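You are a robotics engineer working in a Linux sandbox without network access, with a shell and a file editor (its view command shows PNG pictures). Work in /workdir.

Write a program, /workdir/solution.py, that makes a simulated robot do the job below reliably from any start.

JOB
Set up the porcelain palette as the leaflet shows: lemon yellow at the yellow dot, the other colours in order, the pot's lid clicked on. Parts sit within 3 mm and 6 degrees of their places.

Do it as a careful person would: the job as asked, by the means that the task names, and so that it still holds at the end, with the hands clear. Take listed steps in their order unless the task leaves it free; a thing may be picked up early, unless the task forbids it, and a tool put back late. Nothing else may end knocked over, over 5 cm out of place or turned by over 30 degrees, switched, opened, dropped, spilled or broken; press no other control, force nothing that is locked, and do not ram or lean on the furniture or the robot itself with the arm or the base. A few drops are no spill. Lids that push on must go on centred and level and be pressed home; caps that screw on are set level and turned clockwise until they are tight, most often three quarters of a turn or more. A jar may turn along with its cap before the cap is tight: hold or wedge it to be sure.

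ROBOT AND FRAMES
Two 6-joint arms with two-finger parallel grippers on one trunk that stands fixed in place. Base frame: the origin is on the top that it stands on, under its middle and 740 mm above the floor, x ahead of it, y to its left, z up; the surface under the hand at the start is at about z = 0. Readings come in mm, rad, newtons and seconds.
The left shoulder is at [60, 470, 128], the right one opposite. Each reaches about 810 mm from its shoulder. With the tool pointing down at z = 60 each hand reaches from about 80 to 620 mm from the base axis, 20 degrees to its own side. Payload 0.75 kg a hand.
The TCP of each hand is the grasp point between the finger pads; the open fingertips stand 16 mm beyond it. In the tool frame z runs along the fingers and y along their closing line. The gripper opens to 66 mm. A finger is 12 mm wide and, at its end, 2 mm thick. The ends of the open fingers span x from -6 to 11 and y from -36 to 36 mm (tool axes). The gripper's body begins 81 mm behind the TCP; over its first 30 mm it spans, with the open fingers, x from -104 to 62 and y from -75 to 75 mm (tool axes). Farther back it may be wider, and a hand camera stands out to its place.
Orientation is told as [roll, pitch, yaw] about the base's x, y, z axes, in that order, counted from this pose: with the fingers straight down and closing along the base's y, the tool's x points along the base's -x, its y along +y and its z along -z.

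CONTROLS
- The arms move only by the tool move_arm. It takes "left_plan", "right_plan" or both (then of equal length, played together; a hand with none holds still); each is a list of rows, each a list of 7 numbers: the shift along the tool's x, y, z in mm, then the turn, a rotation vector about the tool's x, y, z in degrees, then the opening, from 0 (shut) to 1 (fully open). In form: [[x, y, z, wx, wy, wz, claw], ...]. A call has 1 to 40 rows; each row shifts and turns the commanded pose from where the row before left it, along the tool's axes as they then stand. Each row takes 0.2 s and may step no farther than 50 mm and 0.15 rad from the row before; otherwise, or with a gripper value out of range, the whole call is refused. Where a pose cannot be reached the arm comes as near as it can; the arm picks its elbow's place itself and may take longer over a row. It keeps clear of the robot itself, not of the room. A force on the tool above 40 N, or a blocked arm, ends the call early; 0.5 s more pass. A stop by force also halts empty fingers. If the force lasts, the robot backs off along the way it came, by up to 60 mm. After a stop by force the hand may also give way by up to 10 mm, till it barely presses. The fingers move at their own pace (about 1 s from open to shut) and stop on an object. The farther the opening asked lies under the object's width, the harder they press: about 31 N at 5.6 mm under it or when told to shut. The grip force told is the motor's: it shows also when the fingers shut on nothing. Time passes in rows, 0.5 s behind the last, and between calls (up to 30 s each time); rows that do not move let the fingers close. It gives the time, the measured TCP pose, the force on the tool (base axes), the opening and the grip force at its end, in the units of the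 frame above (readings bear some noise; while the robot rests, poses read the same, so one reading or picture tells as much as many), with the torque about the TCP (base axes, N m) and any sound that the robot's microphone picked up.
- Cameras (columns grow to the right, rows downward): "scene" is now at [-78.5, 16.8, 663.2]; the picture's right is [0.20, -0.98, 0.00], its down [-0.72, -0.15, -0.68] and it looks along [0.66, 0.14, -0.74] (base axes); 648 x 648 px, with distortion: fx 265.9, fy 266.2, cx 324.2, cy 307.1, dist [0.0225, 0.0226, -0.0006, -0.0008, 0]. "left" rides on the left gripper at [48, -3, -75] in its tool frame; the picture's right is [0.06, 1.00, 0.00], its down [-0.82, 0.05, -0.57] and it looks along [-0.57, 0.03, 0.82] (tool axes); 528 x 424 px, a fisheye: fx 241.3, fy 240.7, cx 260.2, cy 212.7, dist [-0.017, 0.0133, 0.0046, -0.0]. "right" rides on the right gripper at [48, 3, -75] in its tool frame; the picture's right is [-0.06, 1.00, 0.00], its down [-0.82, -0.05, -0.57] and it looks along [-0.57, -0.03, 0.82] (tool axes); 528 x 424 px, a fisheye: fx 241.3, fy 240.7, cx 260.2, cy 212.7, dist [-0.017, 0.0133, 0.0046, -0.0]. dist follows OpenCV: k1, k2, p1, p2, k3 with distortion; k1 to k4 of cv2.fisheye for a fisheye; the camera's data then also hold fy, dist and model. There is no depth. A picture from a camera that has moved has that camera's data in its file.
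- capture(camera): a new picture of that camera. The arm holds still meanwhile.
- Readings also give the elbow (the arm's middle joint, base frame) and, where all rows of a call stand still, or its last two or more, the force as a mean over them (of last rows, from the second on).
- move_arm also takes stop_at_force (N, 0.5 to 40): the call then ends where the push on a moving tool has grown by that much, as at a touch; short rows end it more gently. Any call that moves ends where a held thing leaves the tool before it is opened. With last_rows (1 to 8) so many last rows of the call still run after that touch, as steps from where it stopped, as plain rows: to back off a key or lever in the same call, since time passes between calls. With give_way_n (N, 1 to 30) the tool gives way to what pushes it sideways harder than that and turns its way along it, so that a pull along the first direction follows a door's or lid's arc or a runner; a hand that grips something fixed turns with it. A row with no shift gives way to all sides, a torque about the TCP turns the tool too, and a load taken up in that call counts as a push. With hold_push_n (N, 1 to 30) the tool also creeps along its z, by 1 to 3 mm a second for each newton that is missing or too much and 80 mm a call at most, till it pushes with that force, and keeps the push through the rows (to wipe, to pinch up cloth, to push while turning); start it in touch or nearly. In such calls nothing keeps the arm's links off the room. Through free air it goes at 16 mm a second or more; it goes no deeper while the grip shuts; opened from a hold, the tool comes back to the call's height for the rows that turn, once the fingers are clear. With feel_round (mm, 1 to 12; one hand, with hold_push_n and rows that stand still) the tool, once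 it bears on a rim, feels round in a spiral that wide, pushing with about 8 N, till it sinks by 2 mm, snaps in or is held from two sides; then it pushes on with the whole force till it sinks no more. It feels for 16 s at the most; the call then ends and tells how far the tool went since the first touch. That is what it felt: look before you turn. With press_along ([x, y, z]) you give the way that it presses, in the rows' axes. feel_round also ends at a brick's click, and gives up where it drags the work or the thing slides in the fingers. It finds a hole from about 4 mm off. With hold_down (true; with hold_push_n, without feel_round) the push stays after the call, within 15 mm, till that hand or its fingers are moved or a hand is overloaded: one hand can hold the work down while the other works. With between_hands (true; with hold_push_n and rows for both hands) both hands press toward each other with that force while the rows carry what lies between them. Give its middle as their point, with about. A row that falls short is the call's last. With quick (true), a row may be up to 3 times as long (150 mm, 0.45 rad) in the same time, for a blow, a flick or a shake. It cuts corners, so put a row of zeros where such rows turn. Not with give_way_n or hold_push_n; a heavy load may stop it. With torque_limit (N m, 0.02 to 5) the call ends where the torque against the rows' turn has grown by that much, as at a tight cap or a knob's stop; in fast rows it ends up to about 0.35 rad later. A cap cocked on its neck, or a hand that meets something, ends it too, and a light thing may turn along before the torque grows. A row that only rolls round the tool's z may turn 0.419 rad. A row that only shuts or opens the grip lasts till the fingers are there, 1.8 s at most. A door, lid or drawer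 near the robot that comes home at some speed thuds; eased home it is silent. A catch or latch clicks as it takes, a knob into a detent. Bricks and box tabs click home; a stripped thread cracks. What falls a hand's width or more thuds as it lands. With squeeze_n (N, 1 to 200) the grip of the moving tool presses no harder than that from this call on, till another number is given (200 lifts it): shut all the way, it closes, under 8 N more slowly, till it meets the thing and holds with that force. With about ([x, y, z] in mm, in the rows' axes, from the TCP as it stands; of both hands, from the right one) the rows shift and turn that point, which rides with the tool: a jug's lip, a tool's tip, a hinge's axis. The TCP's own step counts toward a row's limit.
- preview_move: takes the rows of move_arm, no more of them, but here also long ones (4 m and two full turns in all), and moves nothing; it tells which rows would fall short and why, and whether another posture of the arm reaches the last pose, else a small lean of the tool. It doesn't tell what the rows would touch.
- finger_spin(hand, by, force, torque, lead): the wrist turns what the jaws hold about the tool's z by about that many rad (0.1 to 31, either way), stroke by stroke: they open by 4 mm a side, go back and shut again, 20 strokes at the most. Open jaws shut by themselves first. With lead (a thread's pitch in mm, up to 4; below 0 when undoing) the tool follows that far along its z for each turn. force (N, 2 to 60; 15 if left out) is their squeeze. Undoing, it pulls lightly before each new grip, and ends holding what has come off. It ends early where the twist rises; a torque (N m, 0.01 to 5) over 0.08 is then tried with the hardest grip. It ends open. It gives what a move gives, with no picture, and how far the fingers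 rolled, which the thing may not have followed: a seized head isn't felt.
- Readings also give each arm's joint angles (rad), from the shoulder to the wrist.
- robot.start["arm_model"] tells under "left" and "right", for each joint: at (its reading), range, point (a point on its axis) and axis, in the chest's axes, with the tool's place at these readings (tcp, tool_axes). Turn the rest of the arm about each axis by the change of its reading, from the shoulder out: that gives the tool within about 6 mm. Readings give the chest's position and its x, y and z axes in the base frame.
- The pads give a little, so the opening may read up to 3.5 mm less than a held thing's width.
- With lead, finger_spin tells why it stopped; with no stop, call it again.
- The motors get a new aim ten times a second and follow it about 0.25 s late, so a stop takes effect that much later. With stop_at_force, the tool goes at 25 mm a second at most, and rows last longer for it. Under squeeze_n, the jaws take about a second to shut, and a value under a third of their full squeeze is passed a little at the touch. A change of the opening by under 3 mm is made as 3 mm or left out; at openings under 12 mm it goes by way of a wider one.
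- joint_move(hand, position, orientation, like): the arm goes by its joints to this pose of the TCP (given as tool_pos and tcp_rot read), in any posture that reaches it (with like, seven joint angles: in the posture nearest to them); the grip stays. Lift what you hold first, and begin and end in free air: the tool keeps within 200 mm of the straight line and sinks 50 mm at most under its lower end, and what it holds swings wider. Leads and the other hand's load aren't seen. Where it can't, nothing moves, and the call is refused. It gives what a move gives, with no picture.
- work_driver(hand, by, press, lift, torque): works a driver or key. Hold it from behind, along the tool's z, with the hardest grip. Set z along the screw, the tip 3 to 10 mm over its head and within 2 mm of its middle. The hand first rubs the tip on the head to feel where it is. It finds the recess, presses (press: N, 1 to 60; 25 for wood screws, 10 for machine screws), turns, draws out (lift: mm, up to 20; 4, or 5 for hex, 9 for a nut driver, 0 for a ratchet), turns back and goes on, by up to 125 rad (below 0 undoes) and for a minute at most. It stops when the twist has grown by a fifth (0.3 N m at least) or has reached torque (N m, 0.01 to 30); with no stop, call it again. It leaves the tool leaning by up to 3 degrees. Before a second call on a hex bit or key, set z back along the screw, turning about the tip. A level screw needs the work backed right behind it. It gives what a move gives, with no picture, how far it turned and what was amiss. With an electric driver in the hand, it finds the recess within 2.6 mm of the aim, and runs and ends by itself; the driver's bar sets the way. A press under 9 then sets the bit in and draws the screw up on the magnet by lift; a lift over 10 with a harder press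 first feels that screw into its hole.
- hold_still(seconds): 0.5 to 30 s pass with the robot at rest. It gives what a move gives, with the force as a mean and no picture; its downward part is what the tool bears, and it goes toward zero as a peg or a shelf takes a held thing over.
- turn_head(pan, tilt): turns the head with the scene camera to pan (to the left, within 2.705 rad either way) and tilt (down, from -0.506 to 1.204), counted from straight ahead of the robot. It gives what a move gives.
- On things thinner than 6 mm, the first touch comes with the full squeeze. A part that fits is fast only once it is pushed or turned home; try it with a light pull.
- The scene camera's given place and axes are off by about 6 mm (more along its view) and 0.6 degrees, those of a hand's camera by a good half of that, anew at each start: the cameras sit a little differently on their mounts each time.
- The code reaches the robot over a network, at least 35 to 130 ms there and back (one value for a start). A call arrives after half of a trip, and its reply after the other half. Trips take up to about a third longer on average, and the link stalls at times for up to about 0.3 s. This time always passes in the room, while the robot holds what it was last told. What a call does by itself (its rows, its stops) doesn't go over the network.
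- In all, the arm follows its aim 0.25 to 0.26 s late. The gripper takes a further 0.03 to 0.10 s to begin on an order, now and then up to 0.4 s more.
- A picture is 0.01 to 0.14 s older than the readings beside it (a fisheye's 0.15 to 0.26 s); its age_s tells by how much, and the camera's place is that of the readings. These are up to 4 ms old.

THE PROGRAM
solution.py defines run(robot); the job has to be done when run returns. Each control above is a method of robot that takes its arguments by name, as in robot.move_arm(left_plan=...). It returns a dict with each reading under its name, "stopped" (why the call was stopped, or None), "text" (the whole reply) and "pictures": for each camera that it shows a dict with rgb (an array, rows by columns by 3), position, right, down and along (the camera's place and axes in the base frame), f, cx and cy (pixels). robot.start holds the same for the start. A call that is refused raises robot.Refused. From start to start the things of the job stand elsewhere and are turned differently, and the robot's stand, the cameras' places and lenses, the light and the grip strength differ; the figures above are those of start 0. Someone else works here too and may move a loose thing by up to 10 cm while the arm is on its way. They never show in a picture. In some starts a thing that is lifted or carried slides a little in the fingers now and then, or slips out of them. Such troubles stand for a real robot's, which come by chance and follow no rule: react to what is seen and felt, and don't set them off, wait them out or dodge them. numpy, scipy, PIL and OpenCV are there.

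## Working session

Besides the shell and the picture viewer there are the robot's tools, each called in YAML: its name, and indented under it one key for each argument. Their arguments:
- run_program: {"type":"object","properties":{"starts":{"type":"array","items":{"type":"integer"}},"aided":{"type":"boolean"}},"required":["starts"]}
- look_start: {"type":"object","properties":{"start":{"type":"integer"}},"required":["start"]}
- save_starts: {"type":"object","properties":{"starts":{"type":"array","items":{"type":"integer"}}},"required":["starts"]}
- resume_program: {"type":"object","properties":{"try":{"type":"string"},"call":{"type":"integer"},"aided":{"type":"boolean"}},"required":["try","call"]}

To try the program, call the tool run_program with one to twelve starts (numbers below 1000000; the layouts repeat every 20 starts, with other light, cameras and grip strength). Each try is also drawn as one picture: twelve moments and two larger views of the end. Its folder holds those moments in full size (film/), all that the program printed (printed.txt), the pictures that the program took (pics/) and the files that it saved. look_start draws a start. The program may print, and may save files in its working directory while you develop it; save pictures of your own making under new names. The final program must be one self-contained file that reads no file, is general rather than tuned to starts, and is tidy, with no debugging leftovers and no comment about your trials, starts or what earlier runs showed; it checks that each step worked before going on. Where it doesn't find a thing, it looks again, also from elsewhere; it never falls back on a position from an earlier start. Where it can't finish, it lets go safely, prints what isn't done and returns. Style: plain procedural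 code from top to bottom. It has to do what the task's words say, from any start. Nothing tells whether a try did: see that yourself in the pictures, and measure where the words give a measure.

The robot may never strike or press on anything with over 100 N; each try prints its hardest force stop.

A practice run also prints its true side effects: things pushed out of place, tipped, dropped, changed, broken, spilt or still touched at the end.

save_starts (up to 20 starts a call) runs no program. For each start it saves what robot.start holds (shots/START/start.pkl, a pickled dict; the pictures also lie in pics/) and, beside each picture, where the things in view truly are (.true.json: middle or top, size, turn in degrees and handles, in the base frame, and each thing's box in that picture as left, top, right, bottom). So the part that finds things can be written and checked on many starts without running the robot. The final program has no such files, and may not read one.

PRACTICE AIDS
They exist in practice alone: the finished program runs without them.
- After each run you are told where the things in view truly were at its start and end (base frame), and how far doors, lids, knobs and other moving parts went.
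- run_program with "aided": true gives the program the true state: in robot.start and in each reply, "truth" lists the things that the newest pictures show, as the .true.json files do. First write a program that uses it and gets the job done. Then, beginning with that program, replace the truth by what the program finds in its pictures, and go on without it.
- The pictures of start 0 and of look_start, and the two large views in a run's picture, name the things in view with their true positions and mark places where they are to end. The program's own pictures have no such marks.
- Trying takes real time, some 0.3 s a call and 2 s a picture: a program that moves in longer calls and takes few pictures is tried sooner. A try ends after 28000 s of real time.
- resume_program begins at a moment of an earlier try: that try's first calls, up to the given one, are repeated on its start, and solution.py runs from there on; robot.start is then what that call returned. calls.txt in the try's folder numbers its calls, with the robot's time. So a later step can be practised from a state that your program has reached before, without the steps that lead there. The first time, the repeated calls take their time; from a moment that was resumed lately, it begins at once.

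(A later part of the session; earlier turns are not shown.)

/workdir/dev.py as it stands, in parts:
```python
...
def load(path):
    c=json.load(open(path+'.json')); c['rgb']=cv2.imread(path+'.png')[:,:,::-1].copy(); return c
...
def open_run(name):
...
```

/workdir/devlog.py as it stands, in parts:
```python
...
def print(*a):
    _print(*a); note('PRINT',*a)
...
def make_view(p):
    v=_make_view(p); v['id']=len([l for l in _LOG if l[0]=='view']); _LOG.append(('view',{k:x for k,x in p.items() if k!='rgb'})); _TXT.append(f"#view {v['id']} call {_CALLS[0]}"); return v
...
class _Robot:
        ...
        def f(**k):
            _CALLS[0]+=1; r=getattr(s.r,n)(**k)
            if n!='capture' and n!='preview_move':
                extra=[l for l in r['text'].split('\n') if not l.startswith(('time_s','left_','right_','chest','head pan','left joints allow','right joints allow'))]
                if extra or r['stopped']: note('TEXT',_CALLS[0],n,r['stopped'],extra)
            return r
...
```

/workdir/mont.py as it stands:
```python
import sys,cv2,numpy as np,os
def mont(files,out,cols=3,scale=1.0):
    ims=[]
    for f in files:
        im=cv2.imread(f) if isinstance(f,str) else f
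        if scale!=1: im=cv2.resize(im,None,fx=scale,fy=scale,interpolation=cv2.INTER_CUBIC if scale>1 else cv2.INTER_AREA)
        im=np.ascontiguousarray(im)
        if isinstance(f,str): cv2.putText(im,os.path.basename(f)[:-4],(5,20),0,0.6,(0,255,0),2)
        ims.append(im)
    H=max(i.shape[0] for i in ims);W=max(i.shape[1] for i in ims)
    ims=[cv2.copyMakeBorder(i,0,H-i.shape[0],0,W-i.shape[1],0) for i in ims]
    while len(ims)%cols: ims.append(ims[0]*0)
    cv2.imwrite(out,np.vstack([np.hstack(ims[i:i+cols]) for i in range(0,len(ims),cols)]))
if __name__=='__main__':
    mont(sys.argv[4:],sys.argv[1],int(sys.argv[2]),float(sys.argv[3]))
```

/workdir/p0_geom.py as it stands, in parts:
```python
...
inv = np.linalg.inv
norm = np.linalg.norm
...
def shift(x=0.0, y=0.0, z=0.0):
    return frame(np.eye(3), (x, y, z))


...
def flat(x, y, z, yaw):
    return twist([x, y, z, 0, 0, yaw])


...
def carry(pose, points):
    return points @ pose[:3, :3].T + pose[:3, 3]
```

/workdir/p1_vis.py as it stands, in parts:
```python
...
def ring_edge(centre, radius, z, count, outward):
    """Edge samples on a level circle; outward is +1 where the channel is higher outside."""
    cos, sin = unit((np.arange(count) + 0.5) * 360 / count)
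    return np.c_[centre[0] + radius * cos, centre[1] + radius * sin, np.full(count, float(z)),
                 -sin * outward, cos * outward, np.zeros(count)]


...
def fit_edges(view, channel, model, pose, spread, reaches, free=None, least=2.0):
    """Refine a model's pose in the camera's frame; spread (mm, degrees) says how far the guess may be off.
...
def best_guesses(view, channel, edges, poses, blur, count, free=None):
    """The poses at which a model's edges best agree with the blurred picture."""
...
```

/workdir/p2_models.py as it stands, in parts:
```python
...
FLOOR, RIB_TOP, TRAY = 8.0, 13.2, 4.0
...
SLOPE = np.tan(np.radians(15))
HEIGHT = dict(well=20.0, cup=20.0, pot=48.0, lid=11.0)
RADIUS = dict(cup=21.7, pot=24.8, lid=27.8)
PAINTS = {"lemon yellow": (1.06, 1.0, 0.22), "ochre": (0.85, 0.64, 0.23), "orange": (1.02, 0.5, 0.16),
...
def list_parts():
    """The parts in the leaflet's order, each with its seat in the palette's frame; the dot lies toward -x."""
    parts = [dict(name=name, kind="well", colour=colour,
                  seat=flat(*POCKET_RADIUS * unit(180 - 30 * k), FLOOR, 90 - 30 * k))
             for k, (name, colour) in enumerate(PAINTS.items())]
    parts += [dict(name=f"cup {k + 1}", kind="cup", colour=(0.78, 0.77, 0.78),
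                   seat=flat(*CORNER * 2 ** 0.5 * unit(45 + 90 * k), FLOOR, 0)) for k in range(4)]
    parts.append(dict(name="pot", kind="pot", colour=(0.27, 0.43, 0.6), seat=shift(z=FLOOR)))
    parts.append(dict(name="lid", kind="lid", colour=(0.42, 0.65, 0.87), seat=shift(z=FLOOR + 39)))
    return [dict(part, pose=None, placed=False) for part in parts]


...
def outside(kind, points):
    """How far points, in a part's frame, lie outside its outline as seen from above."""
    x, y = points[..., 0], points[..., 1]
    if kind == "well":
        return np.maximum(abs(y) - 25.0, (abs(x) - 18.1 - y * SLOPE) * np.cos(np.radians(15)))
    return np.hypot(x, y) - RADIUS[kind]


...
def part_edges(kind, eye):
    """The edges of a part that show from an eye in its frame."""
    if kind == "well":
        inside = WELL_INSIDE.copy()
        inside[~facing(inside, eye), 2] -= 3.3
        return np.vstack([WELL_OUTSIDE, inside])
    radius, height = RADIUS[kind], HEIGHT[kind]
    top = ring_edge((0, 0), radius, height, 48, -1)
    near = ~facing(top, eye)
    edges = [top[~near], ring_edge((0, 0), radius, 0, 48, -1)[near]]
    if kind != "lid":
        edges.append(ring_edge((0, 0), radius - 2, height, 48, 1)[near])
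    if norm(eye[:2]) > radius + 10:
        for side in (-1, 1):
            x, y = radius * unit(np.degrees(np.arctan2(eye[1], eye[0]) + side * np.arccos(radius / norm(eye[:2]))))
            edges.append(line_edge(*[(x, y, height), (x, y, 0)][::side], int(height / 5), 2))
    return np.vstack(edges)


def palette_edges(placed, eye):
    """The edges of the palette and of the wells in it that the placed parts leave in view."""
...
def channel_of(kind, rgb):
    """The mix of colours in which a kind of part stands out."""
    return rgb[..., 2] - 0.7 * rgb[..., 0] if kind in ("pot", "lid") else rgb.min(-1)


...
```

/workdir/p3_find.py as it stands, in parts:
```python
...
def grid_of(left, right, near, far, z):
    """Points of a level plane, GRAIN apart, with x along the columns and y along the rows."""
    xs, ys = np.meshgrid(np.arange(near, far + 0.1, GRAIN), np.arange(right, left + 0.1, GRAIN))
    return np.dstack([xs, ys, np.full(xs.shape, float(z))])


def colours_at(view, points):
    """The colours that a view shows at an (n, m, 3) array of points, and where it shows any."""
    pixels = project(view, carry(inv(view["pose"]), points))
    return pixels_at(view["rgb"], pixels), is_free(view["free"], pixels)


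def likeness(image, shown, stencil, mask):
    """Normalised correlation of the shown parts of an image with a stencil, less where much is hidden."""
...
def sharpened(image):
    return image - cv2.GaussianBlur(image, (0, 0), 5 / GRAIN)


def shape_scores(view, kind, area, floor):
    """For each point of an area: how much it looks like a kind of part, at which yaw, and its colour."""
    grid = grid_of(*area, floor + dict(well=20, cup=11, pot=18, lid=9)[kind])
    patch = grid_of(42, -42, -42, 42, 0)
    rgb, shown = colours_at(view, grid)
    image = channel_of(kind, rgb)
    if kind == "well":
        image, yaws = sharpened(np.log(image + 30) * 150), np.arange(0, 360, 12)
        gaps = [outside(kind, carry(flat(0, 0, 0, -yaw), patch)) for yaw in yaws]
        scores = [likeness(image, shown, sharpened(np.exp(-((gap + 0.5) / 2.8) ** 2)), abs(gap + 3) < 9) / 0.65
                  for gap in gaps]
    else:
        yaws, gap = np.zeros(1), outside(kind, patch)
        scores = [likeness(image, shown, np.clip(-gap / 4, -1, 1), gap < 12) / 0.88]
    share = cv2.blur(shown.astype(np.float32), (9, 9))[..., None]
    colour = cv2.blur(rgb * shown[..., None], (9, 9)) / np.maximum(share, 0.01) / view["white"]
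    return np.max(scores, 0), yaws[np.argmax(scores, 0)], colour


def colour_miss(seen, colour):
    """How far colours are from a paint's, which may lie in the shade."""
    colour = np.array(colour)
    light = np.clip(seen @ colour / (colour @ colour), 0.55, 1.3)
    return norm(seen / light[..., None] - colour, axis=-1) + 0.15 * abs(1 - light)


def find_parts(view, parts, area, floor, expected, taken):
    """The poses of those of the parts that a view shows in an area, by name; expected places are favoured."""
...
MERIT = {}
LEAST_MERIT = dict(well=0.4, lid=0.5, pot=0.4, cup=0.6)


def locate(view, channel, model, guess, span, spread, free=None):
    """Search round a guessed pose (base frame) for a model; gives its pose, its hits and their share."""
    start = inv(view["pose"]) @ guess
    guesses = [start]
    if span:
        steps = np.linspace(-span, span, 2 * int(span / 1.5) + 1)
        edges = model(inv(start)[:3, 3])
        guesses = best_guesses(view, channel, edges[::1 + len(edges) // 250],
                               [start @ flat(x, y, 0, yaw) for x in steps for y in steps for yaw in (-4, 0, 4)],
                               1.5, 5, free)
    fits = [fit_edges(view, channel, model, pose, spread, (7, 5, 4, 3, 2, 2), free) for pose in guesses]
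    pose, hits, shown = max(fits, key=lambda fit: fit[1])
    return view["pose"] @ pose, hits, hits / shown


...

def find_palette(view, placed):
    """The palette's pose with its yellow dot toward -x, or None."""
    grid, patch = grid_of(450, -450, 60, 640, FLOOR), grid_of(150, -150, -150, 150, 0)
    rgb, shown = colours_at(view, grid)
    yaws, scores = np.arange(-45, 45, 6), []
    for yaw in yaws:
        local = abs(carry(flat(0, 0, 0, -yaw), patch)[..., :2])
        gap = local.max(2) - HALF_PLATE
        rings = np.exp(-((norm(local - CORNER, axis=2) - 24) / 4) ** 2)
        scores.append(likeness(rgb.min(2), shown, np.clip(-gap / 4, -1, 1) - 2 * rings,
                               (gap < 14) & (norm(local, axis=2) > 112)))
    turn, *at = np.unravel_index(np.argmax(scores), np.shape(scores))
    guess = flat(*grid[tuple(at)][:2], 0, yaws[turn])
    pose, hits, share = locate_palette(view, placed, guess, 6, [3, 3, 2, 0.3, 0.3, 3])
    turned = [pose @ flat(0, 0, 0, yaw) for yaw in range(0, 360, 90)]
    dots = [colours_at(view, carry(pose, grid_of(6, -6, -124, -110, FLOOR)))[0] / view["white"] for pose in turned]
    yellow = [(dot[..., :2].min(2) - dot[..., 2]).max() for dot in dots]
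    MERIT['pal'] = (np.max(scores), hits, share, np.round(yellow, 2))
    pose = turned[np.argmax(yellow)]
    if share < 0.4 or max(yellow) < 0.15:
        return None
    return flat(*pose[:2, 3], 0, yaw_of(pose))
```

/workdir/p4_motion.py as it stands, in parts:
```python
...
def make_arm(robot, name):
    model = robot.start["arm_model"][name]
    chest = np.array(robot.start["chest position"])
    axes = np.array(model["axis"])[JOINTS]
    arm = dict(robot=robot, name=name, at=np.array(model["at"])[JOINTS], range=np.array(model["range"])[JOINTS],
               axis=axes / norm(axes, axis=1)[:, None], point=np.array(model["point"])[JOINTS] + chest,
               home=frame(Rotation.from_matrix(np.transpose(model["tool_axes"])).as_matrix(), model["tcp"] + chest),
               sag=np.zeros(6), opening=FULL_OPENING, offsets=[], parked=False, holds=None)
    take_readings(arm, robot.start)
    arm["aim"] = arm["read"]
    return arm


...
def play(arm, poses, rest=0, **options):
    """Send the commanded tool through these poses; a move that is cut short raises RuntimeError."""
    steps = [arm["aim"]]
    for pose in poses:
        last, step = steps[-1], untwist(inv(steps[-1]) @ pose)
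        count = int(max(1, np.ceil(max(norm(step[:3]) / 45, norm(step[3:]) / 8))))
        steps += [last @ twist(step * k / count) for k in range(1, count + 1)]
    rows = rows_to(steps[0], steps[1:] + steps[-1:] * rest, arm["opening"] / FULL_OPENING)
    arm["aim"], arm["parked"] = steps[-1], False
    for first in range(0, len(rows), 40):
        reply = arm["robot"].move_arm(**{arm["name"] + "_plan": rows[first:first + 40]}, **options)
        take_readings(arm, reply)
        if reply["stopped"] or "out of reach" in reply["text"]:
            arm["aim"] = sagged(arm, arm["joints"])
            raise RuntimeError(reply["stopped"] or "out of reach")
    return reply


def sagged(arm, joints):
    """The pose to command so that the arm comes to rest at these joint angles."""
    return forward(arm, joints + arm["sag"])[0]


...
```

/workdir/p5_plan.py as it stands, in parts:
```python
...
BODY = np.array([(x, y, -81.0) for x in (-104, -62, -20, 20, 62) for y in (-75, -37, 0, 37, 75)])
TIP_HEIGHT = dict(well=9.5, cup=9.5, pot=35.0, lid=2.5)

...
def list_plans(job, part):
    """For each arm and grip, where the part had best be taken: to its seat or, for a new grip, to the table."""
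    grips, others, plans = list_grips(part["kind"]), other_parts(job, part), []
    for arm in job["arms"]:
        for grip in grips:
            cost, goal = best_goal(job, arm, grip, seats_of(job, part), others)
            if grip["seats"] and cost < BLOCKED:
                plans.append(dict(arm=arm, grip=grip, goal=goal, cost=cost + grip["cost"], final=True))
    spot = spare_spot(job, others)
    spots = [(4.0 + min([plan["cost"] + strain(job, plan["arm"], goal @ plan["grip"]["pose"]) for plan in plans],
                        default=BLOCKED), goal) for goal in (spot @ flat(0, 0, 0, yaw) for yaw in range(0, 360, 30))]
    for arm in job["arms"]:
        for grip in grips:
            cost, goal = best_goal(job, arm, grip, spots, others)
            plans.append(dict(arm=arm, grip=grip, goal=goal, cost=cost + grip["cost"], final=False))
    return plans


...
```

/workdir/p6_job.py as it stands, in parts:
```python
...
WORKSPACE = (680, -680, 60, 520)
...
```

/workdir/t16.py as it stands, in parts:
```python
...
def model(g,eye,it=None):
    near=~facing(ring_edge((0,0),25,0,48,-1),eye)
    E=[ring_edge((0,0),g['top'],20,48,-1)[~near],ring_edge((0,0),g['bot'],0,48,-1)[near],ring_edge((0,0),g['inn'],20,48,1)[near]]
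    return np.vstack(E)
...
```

View /workdir/v/a.png

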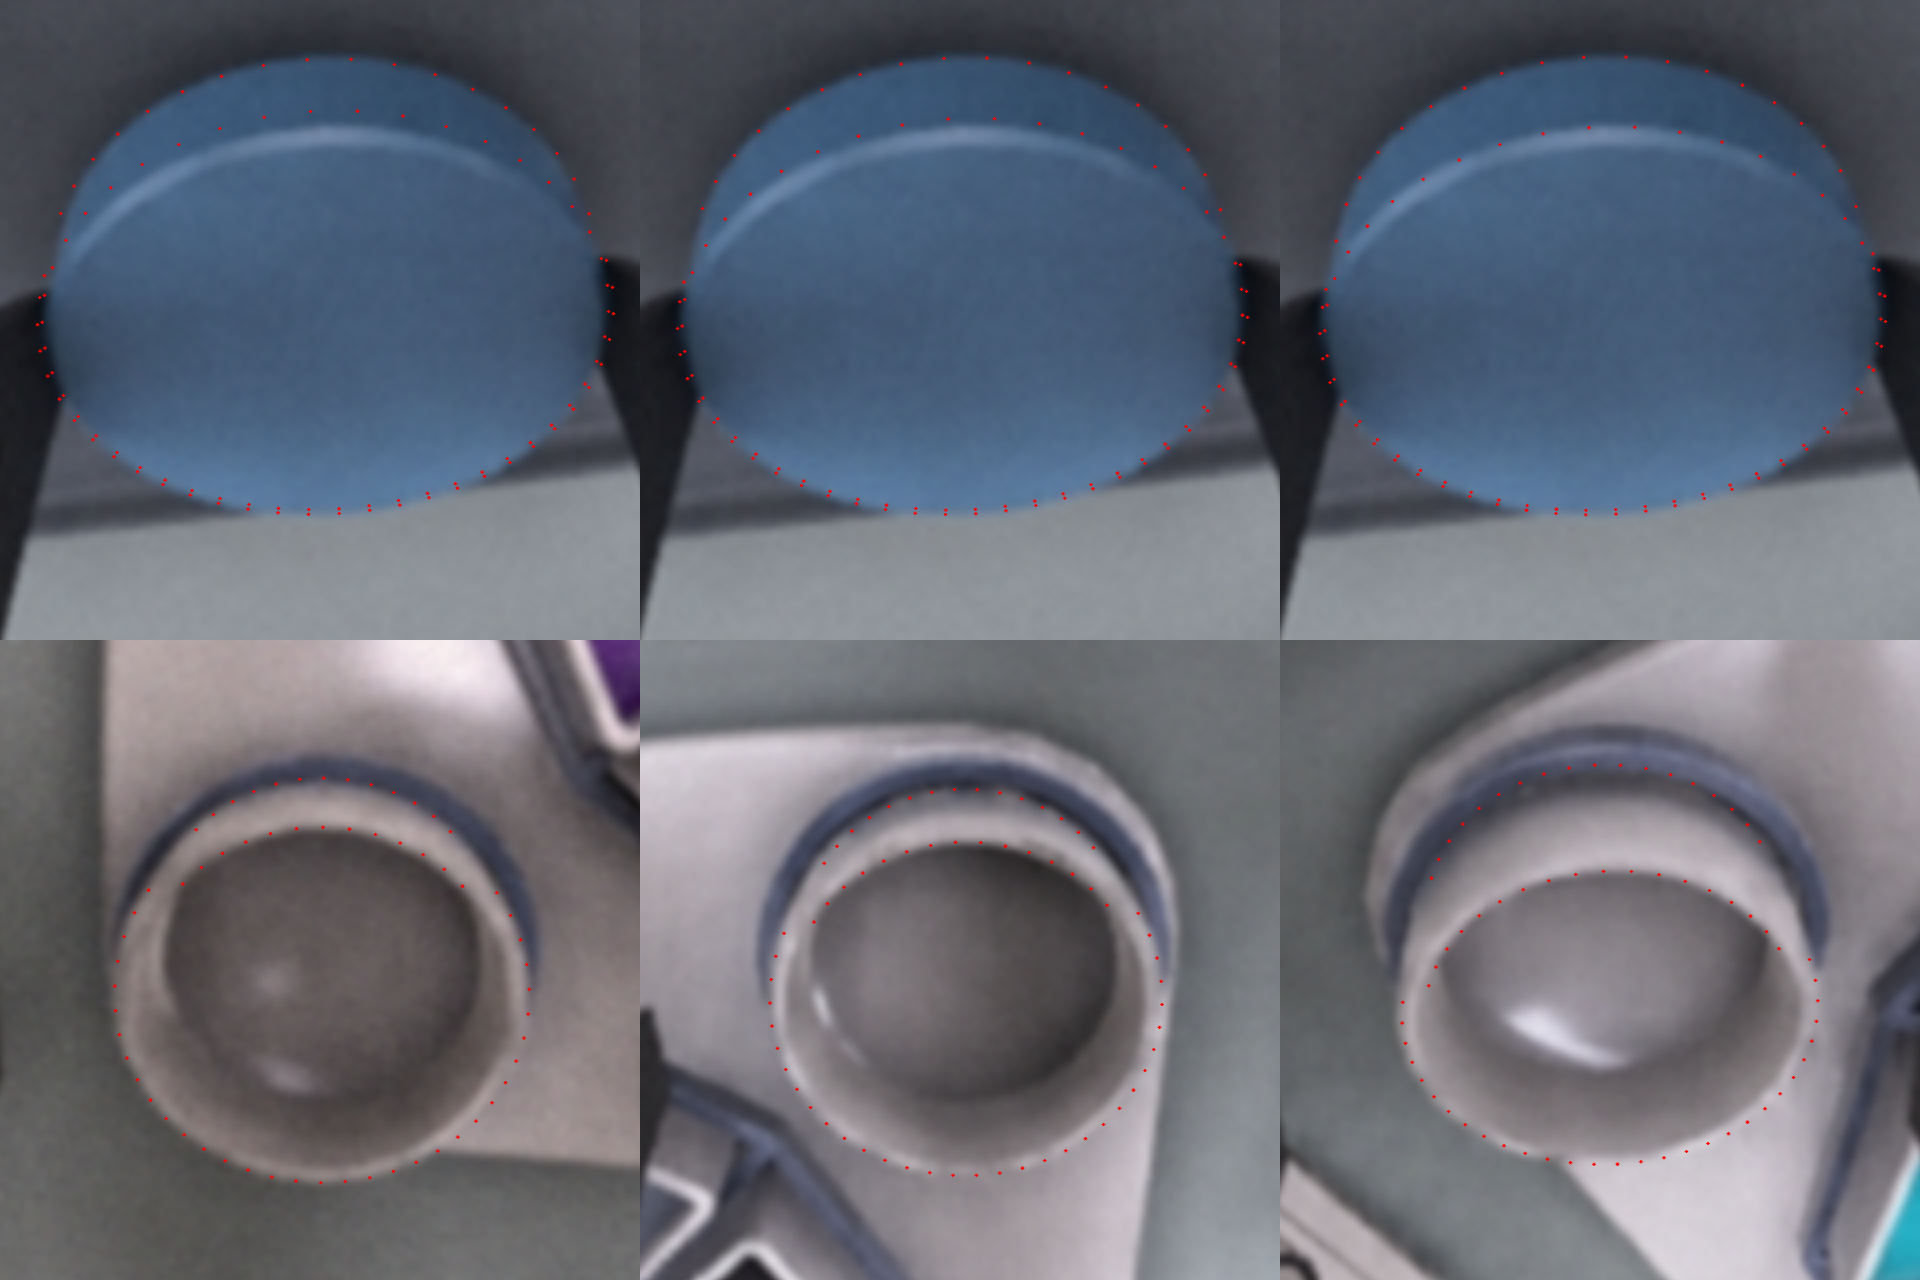

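```bash
cd /workdir && python3 - <<'E'
import re
s=open('p2_models.py').read()
s=s.replace('pot=48.0, lid=11.0','pot=44.0, lid=11.5').replace('cup=21.7, pot=24.8, lid=27.8','cup=21.8, pot=25.0, lid=28.0')
s=s.replace('ring_edge((0, 0), radius, 0, 48, -1)[near]','ring_edge((0, 0), radius - 0.6, 0, 48, -1)[near]').replace('radius - 2, height','radius - 2.2, height')
s=s.replace('shift(z=FLOOR + 39)','shift(z=FLOOR + 35)')
open('p2_models.py','w').write(s)
s=open('p3_find.py').read()
a=s.index('def shape_scores');b=s.index('def colour_miss')
s=s[:a]+'''def shape_scores(view, kind, area, floor):
    """For each point of an area: how much it looks like a kind of part, at which yaw, and its colour.

    From near by a part is known by its rim; from the head a round one shows as a blob.
    """
    by_rim = kind == "well" or view["model"] == "fisheye"
    rgb, shown = colours_at(view, grid_of(*area, floor + HEIGHT[kind] * (1.0 if by_rim else 0.5)))
    patch = grid_of(42, -42, -42, 42, 0)
    yaws = np.arange(0, 360, 12 if kind == "well" else 360)
    gaps = [outside(kind, carry(flat(0, 0, 0, -yaw), patch)) for yaw in yaws]
    image = channel_of(kind, rgb)
    if by_rim and kind in ("well", "cup"):
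        image = sharpened(np.log(image + 30) * 150)
        scores = [likeness(image, shown, sharpened(np.exp(-((gap + 0.5) / 2.8) ** 2)), abs(gap + 3) < 9) / 0.65
                  for gap in gaps]
    else:
        band = (gaps[0] < 12) & (gaps[0] > (-8 if by_rim and kind == "pot" else -50))
        scores = [likeness(image, shown, np.clip(-gaps[0] / 4, -1, 1), band) / 0.88]
    sample = abs(gaps[0] + 3) < 2.5 if by_rim and kind in ("cup", "pot") else abs(patch).max(2) < 9
    sums = cv2.filter2D(np.dstack([rgb, np.ones_like(image)]) * shown[..., None], -1, np.float32(sample))
    return np.max(scores, 0), yaws[np.argmax(scores, 0)], sums[..., :3] / np.maximum(sums[..., 3:], 1) / view["white"]


'''+s[b:]
open('p3_find.py','w').write(s)
E
cat > t17.py <<'E'
from dev import *
parts=list_parts()
for run,ids in(('012',(3,125,128,130,135,137,149,156,158,165,167,179,189,194)),('015',(3,4,5,6,8,9,10,11))):
    L,view=open_run(run)
    for i in ids:
        v=view(i);x,y=v['read'][:2,3];area=(y+150,y-150,x-150,x+150);pl=grid_of(*area,0)
        print(run,i,end=': ')
        for p in parts[-3:]:
            sh,_,col=shape_scores(v,p['kind'],area,4 if i not in(135,156,165) else 8);m=sh-1.5*colour_miss(col,p['colour'])
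            for k in range(2):
                at=np.unravel_index(m.argmax(),m.shape);print(p['kind'],(pl[at][:2]-(x,y)).round(),f'{sh[at]:.2f}/{m[at]:.2f}',col[at] if k==0 and m[at]>.45 else '',end=' | ')
                m[norm(pl-pl[at],axis=2)<33]=-9
                if m.max()<.3:break
        print()
E
python3 t17.py
```

```text
012 3: cup [ 94. -84.] 0.81/0.70 [0.99 1.02 1.02] | cup [88. 80.] 0.59/0.53  | pot [76. -6.] 0.40/0.33  | lid [ 90. -10.] 0.54/0.47 [0.43 0.63 0.8 ] | lid [-10.  86.] 0.72/0.38  | 
012 125: cup [-8. -6.] 0.99/0.97 [0.79 0.79 0.78] | pot [-10. -84.] 0.58/0.46 [0.35 0.5  0.64] | lid [-18. -86.] 0.43/0.32  | 
012 128: cup [-4. -4.] 0.92/0.88 [0.67 0.66 0.66] | cup [112. -54.] 0.43/0.37  | pot [-12.  74.] 0.59/0.50 [0.31 0.44 0.56] | lid [-16.  72.] 0.52/0.41  | 
012 130: cup [0. 0.] 0.79/0.70 [0.52 0.51 0.52] | cup [66. 22.] 0.40/0.30  | pot [-8. 62.] 0.31/0.24  | lid [-16.  86.] 0.59/0.51 [0.36 0.54 0.71] | 
012 135: cup [ 2. -4.] 0.88/0.78 [0.55 0.56 0.56] | cup [124.  14.] 0.50/0.38  | pot [-34. 130.] 0.62/0.44  | lid [-104.  -22.] 0.50/0.06  | 
012 137: cup [-10.  -6.] 0.95/0.93 [0.8  0.79 0.79] | pot [ 88. -68.] 0.44/0.29  | lid [ 94. -72.] 0.47/0.40  | 
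012 149: cup [-2. -6.] 1.03/1.00 [0.7  0.69 0.69] | cup [ 4. 88.] 0.44/0.40  | pot [  2. -80.] 0.56/0.35  | lid [  4. -84.] 0.69/0.52 [0.54 0.7  0.86] | 
012 156: cup [2. 0.] 0.78/0.71 [0.58 0.57 0.57] | cup [ 0. 34.] 0.45/0.41  | pot [24. 28.] 0.23/-0.15  | lid [-92. -46.] 0.45/-0.04  | 
012 158: cup [-8.  4.] 1.04/1.02 [0.79 0.79 0.78] | pot [-26.  64.] 0.80/0.56 [0.47 0.57 0.68] | lid [-12.  84.] 1.10/0.96 [0.55 0.79 0.99] | 
012 165: cup [-2. -0.] 0.95/0.91 [0.67 0.65 0.66] | cup [ 22. 122.] 0.39/0.35  | pot [-40.  32.] 0.34/0.21  | lid [-12. 116.] 0.48/0.29  | 
012 167: cup [-98.  68.] 0.72/0.68 [0.87 0.87 0.88] | pot [0. 6.] 0.65/0.58 [0.31 0.45 0.58] | lid [28. 26.] 0.15/0.01  | 
012 179: cup [68. 34.] 0.35/0.27  | pot [-14.  -2.] 0.73/0.52 [0.41 0.5  0.58] | lid [ 4. -2.] 1.07/0.96 [0.43 0.62 0.77] | 
012 189: cup [86. 90.] 1.10/1.07 [0.71 0.71 0.72] | cup [  96. -120.] 0.67/0.65  | pot [-12.  -6.] 0.62/0.45  | pot [ 40. -34.] 0.40/0.36  | lid [-8. -4.] 0.99/0.87 [0.36 0.52 0.66] | 
012 194: cup [108. 102.] 0.52/0.50 [0.76 0.76 0.77] | cup [ 0. 86.] 0.41/0.37  | pot [-8. -2.] 0.90/0.73 [0.4  0.52 0.63] | pot [ 62. -18.] 0.65/0.54  | lid [-2. -2.] 1.04/0.91 [0.4  0.56 0.71] | lid [90. 14.] 0.58/0.33  | 
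015 3: cup [  8. -82.] 0.85/0.81 [0.73 0.71 0.71] | cup [16. 80.] 0.75/0.68  | pot [8. 0.] 0.61/0.49 [0.23 0.32 0.43] | lid [-80. -92.] 0.62/0.39  | 
015 4: cup [  8. -80.] 0.69/0.68 [0.79 0.78 0.79] | cup [16. 82.] 0.58/0.54  | pot [8. 2.] 0.60/0.49 [0.24 0.34 0.45] | lid [-72. -90.] 0.53/0.31  | lid [-74. 100.] 0.68/0.30  | 
015 5: cup [  8. -78.] 0.90/0.87 [0.83 0.8  0.82] | cup [12. 86.] 0.82/0.80  | pot [6. 6.] 0.59/0.50 [0.26 0.37 0.5 ] | lid [4. 6.] 0.52/0.38  | lid [60. 12.] 0.49/0.37  | 
015 6: cup [ 38. -78.] 1.01/0.92 [0.95 0.97 0.97] | cup [46. 84.] 0.88/0.85  | pot [36.  2.] 0.53/0.44  | lid [30.  2.] 0.44/0.37  | 
015 8: cup [ 10. -68.] 0.85/0.79 [0.73 0.76 0.74] | cup [14. 96.] 0.77/0.70  | pot [ 0. 12.] 0.84/0.64 [0.42 0.57 0.67] | lid [10. 14.] 1.04/0.94 [0.42 0.64 0.78] | lid [-76. 112.] 0.64/0.41  | 
015 9: cup [  6. -70.] 0.86/0.83 [0.78 0.8  0.79] | cup [10. 92.] 0.71/0.64  | pot [-6.  8.] 0.75/0.54 [0.43 0.54 0.64] | lid [ 6. 10.] 1.02/0.93 [0.4  0.6  0.75] | lid [-74. 108.] 0.55/0.34  | 
015 10: cup [ 8. 96.] 1.12/1.02 [1.03 0.99 0.98] | cup [  2. -70.] 0.94/0.89  | pot [-12.  10.] 0.71/0.45  | lid [ 6. 12.] 1.02/0.91 [0.41 0.58 0.75] | 
015 11: cup [ 34. -70.] 0.91/0.85 [0.89 0.86 0.86] | cup [40. 94.] 0.98/0.81  | pot [24. 18.] 0.70/0.47 [0.46 0.55 0.67] | lid [36. 12.] 0.97/0.88 [0.48 0.68 0.86] | 
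```

```bash
cd /workdir && python3 - <<'E'
s=open('p3_find.py').read()
s=s.replace('if by_rim and kind in ("well", "cup"):','if by_rim:').replace('by_rim = kind == "well" or view["model"] == "fisheye"','by_rim = kind == "well" or (view["model"] == "fisheye" and kind != "lid")')
s=s.replace('''        band = (gaps[0] < 12) & (gaps[0] > (-8 if by_rim and kind == "pot" else -50))
        scores = [likeness(image, shown, np.clip(-gaps[0] / 4, -1, 1), band) / 0.88]''','''        scores = [likeness(image, shown, np.clip(-gaps[0] / 4, -1, 1), gaps[0] < 12) / 0.88]''')
s=s.replace('if by_rim and kind in ("cup", "pot") else','if by_rim and kind != "well" else')
s=s.replace('np.log(image + 30)','np.log(np.maximum(image, 0) + 30)')
s=s.replace('floor + HEIGHT[kind] * (1.0 if by_rim else 0.5)','floor + HEIGHT[kind] * (1.0 if by_rim else 0.5)')
open('p3_find.py','w').write(s)
E
sed -i 's/parts\[-3:\]/parts[-2:]/' t17.py; python3 t17.py
```

```text
012 3: pot [90.  0.] 0.69/0.61 [0.33 0.49 0.64] | lid [94. -6.] 0.58/0.50 [0.42 0.62 0.79] | lid [-8. 92.] 0.73/0.38  | 
012 125: pot [ -6. -88.] 0.98/0.84 [0.38 0.53 0.67] | lid [-16. -88.] 0.45/0.34  | 
012 128: pot [-8. 76.] 0.85/0.78 [0.3  0.44 0.57] | lid [-14.  74.] 0.55/0.44  | 
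012 130: pot [-4. 78.] 0.50/0.43  | lid [-12.  90.] 0.62/0.54 [0.36 0.53 0.7 ] | 
012 135: pot [-18. 146.] 0.28/0.14  | lid [-16. -60.] 0.48/0.06  | 
012 137: pot [ 90. -72.] 0.65/0.52 [0.39 0.56 0.73] | lid [ 98. -74.] 0.49/0.42  | 
012 149: pot [-46. 120.] 0.43/0.07  | lid [  4. -84.] 0.71/0.55 [0.54 0.7  0.86] | 
012 156: pot [10. -8.] 0.45/0.01  | lid [-96. -48.] 0.41/-0.07  | 
012 158: pot [-14.  10.] 0.40/0.03  | lid [-10.  88.] 1.10/0.96 [0.55 0.79 0.99] | 
012 165: pot [-42.  -0.] 0.40/0.04  | lid [-10. 126.] 0.44/0.25  | 
012 167: pot [2. 6.] 1.09/1.01 [0.3  0.44 0.56] | lid [32. 24.] 0.18/0.03  | 
012 179: pot [-14.   6.] 0.26/0.01  | lid [ 8. -2.] 1.05/0.94 [0.43 0.62 0.77] | 
012 189: pot [ 40. -30.] 0.25/0.18  | lid [-6. -4.] 0.98/0.87 [0.36 0.52 0.66] | 
012 194: pot [ 58. -16.] 0.26/0.17  | lid [ 0. -2.] 1.00/0.87 [0.4  0.56 0.7 ] | lid [96. 14.] 0.58/0.30  | 
015 3: pot [10.  0.] 1.07/0.94 [0.22 0.32 0.42] | lid [-80. -94.] 0.64/0.39  | lid [-76. 100.] 0.71/0.31  | 
015 4: pot [10.  4.] 0.94/0.84 [0.23 0.33 0.45] | lid [-74. -94.] 0.54/0.32  | lid [-74. 104.] 0.69/0.31  | 
015 5: pot [10.  6.] 0.98/0.89 [0.27 0.38 0.51] | lid [10.  6.] 0.59/0.43  | lid [66. 12.] 0.51/0.38  | 
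015 6: pot [42.  2.] 0.77/0.69 [0.23 0.36 0.48] | lid [32.  4.] 0.46/0.39  | 
015 8: pot [  0. -66.] 0.40/0.01  | lid [12. 16.] 1.04/0.94 [0.43 0.65 0.79] | lid [-80. 108.] 0.75/0.41  | 
015 9: pot [-28. -26.] 0.30/-0.02  | lid [ 8. 12.] 1.01/0.93 [0.4  0.61 0.76] | lid [-74. 112.] 0.56/0.34  | 
015 10: pot [-20. -50.] 0.40/0.00  | lid [10. 12.] 1.00/0.89 [0.41 0.58 0.74] | 
015 11: pot [ 32. -52.] 0.45/0.04  | lid [40. 10.] 0.97/0.88 [0.47 0.67 0.85] | 
```

```bash
cd /workdir && python3 - <<'E'
s=open('p3_find.py').read()
s=s.replace('LEAST_MERIT = dict(well=0.4, lid=0.5, pot=0.4, cup=0.6)','LEAST_MERIT = dict(well=0.4, lid=0.62, pot=0.4, cup=0.55)')
a=s.index('def locate(');b=s.index('def find_palette')
s=s[:a]+'''def scatter(span, yaws=(0,), heights=(0,)):
    """Small level shifts and turns to try round a guess."""
    steps = np.linspace(-span, span, 2 * int(span / 1.5) + 1)
    return [flat(x, y, z, yaw) for x in steps for y in steps for z in heights for yaw in yaws]


def locate(view, channel, model, guess, trials, spread, free=None):
    """Fit a model at a guessed pose (base frame) and the best of some trials round it.

    Gives its pose, the number of its edge samples that are found and their share of those in view.
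    """
    guesses = [inv(view["pose"]) @ guess]
    if trials:
        edges = model(inv(guesses[0])[:3, 3])
        guesses += best_guesses(view, channel, edges[::1 + len(edges) // 250], guesses[0] @ trials, 1.5, 5, free)
    fits = [fit_edges(view, channel, model, pose, spread, (7, 5, 4, 3, 2, 2), free) for pose in guesses]
    pose, hits, shown = max(fits, key=lambda fit: fit[1])
    return view["pose"] @ pose, hits, hits / shown


def locate_part(view, kind, guess, trials, spread):
    spread = spread if kind == "well" else [*spread[:5], 0.01]
    return locate(view, channel_of(kind, view["rgb"]), lambda eye: part_edges(kind, eye), guess, trials, spread)


def locate_palette(view, placed, guess, trials, spread, free=None):
    return locate(view, view["rgb"].min(2), lambda eye: palette_edges(placed, eye), guess, trials, spread, free)


'''+s[b:]
s=s.replace('locate_palette(view, placed, guess, 6, [','locate_palette(view, placed, guess, scatter(6, (-3, 0, 3)), [')
open('p3_find.py','w').write(s)
s=open('p4_motion.py').read()
s=s.replace('''            arm["aim"] = sagged(arm, arm["joints"])
            raise''','''            arm["aim"] = arm["read"]
            raise''')
s=s.replace('parked=False, holds=None)','parked=False, held=None)')
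open('p4_motion.py','w').write(s)
s=open('p5_plan.py').read()
s=s.replace('spots = [(4.0 +','spots = [(3.0 +').replace('pot=35.0, lid=2.5','pot=30.0, lid=2.5')
open('p5_plan.py','w').write(s)
E
cat > t18.py <<'E'
from dev import *
parts=list_parts();worst={};t0=time.time()
for n in range(0,40):
    v=make_view(load(f'shots/{n}/pics/000_scene'));T=json.load(open(f'shots/{n}/pics/000_scene.true.json'))
    T=T if isinstance(T,list) else T['things']
    MERIT.clear();f=find_parts(v,parts,WORKSPACE,TRAY,{},[])
    for p in parts:
        if p['name'] in f: worst.setdefault(p['kind'],[]).append(round(float(MERIT[p['name']]),2))
        else: worst.setdefault('miss',[]).append((n,p['name']))
    for t in T[1:]:
        names=[p['name'] for p in parts if p['name'] in f and (t['name'].startswith(p['name']) or 'cup' in t['name'] and p['kind']=='cup')]
        d=min([norm(f[k][:2,3]-t['centre'][:2]) for k in names]+[999])
        if d>18: print(n,t['name'],round(d))
for k,x in worst.items(): print(k,sorted(x)[:22])
print(time.time()-t0)
E
python3 t18.py
```

```text
0 small mixing cup 164
5 small mixing cup 22
10 small mixing cup 21
11 small mixing cup 162
13 small mixing cup 19
13 small mixing cup 22
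17 ochre paint well 18
17 scarlet paint well 19
17 burnt sienna paint well 18
17 small mixing cup 18
18 scarlet paint well 18
18 small mixing cup 156
19 lemon yellow paint well 18
19 slate grey paint well 18
19 small mixing cup 26
19 small mixing cup 24
19 small mixing cup 24
23 small mixing cup 18
23 small mixing cup 19
24 scarlet paint well 18
24 small mixing cup 21
26 lemon yellow paint well 24
26 ochre paint well 20
26 orange paint well 24
26 scarlet paint well 19
26 rose paint well 21
26 violet paint well 20
26 ultramarine paint well 20
26 turquoise paint well 24
26 sap green paint well 23
26 burnt sienna paint well 18
26 slate grey paint well 26
26 lamp black paint well 20
26 small mixing cup 21
26 small mixing cup 22
26 small mixing cup 18
27 lemon yellow paint well 23
27 ochre paint well 19
27 orange paint well 21
27 scarlet paint well 21
27 ultramarine paint well 18
27 turquoise paint well 20
27 sap green paint well 20
27 slate grey paint well 25
27 lamp black paint well 21
27 small mixing cup 20
34 small mixing cup 167
36 small mixing cup 148
36 small mixing cup 18
37 orange paint well 20
37 slate grey paint well 22
37 small mixing cup 31
37 small mixing cup 21
38 small mixing cup 19
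39 small mixing cup 162
well [0.52, 0.56, 0.57, 0.57, 0.6, 0.61, 0.64, 0.64, 0.65, 0.65, 0.67, 0.67, 0.68, 0.7, 0.71, 0.72, 0.72, 0.73, 0.73, 0.73, 0.73, 0.73]
cup [0.64, 0.69, 0.7, 0.71, 0.72, 0.73, 0.74, 0.74, 0.76, 0.77, 0.77, 0.77, 0.77, 0.78, 0.78, 0.79, 0.8, 0.81, 0.81, 0.82, 0.82, 0.82]
pot [0.6, 0.6, 0.63, 0.64, 0.65, 0.65, 0.66, 0.67, 0.68, 0.68, 0.68, 0.69, 0.69, 0.7, 0.7, 0.7, 0.7, 0.7, 0.71, 0.71, 0.71, 0.71]
lid [0.97, 0.99, 0.99, 1.0, 1.0, 1.0, 1.0, 1.0, 1.0, 1.0, 1.01, 1.01, 1.01, 1.01, 1.01, 1.01, 1.02, 1.02, 1.02, 1.02, 1.02, 1.02]
85.36048889160156
```

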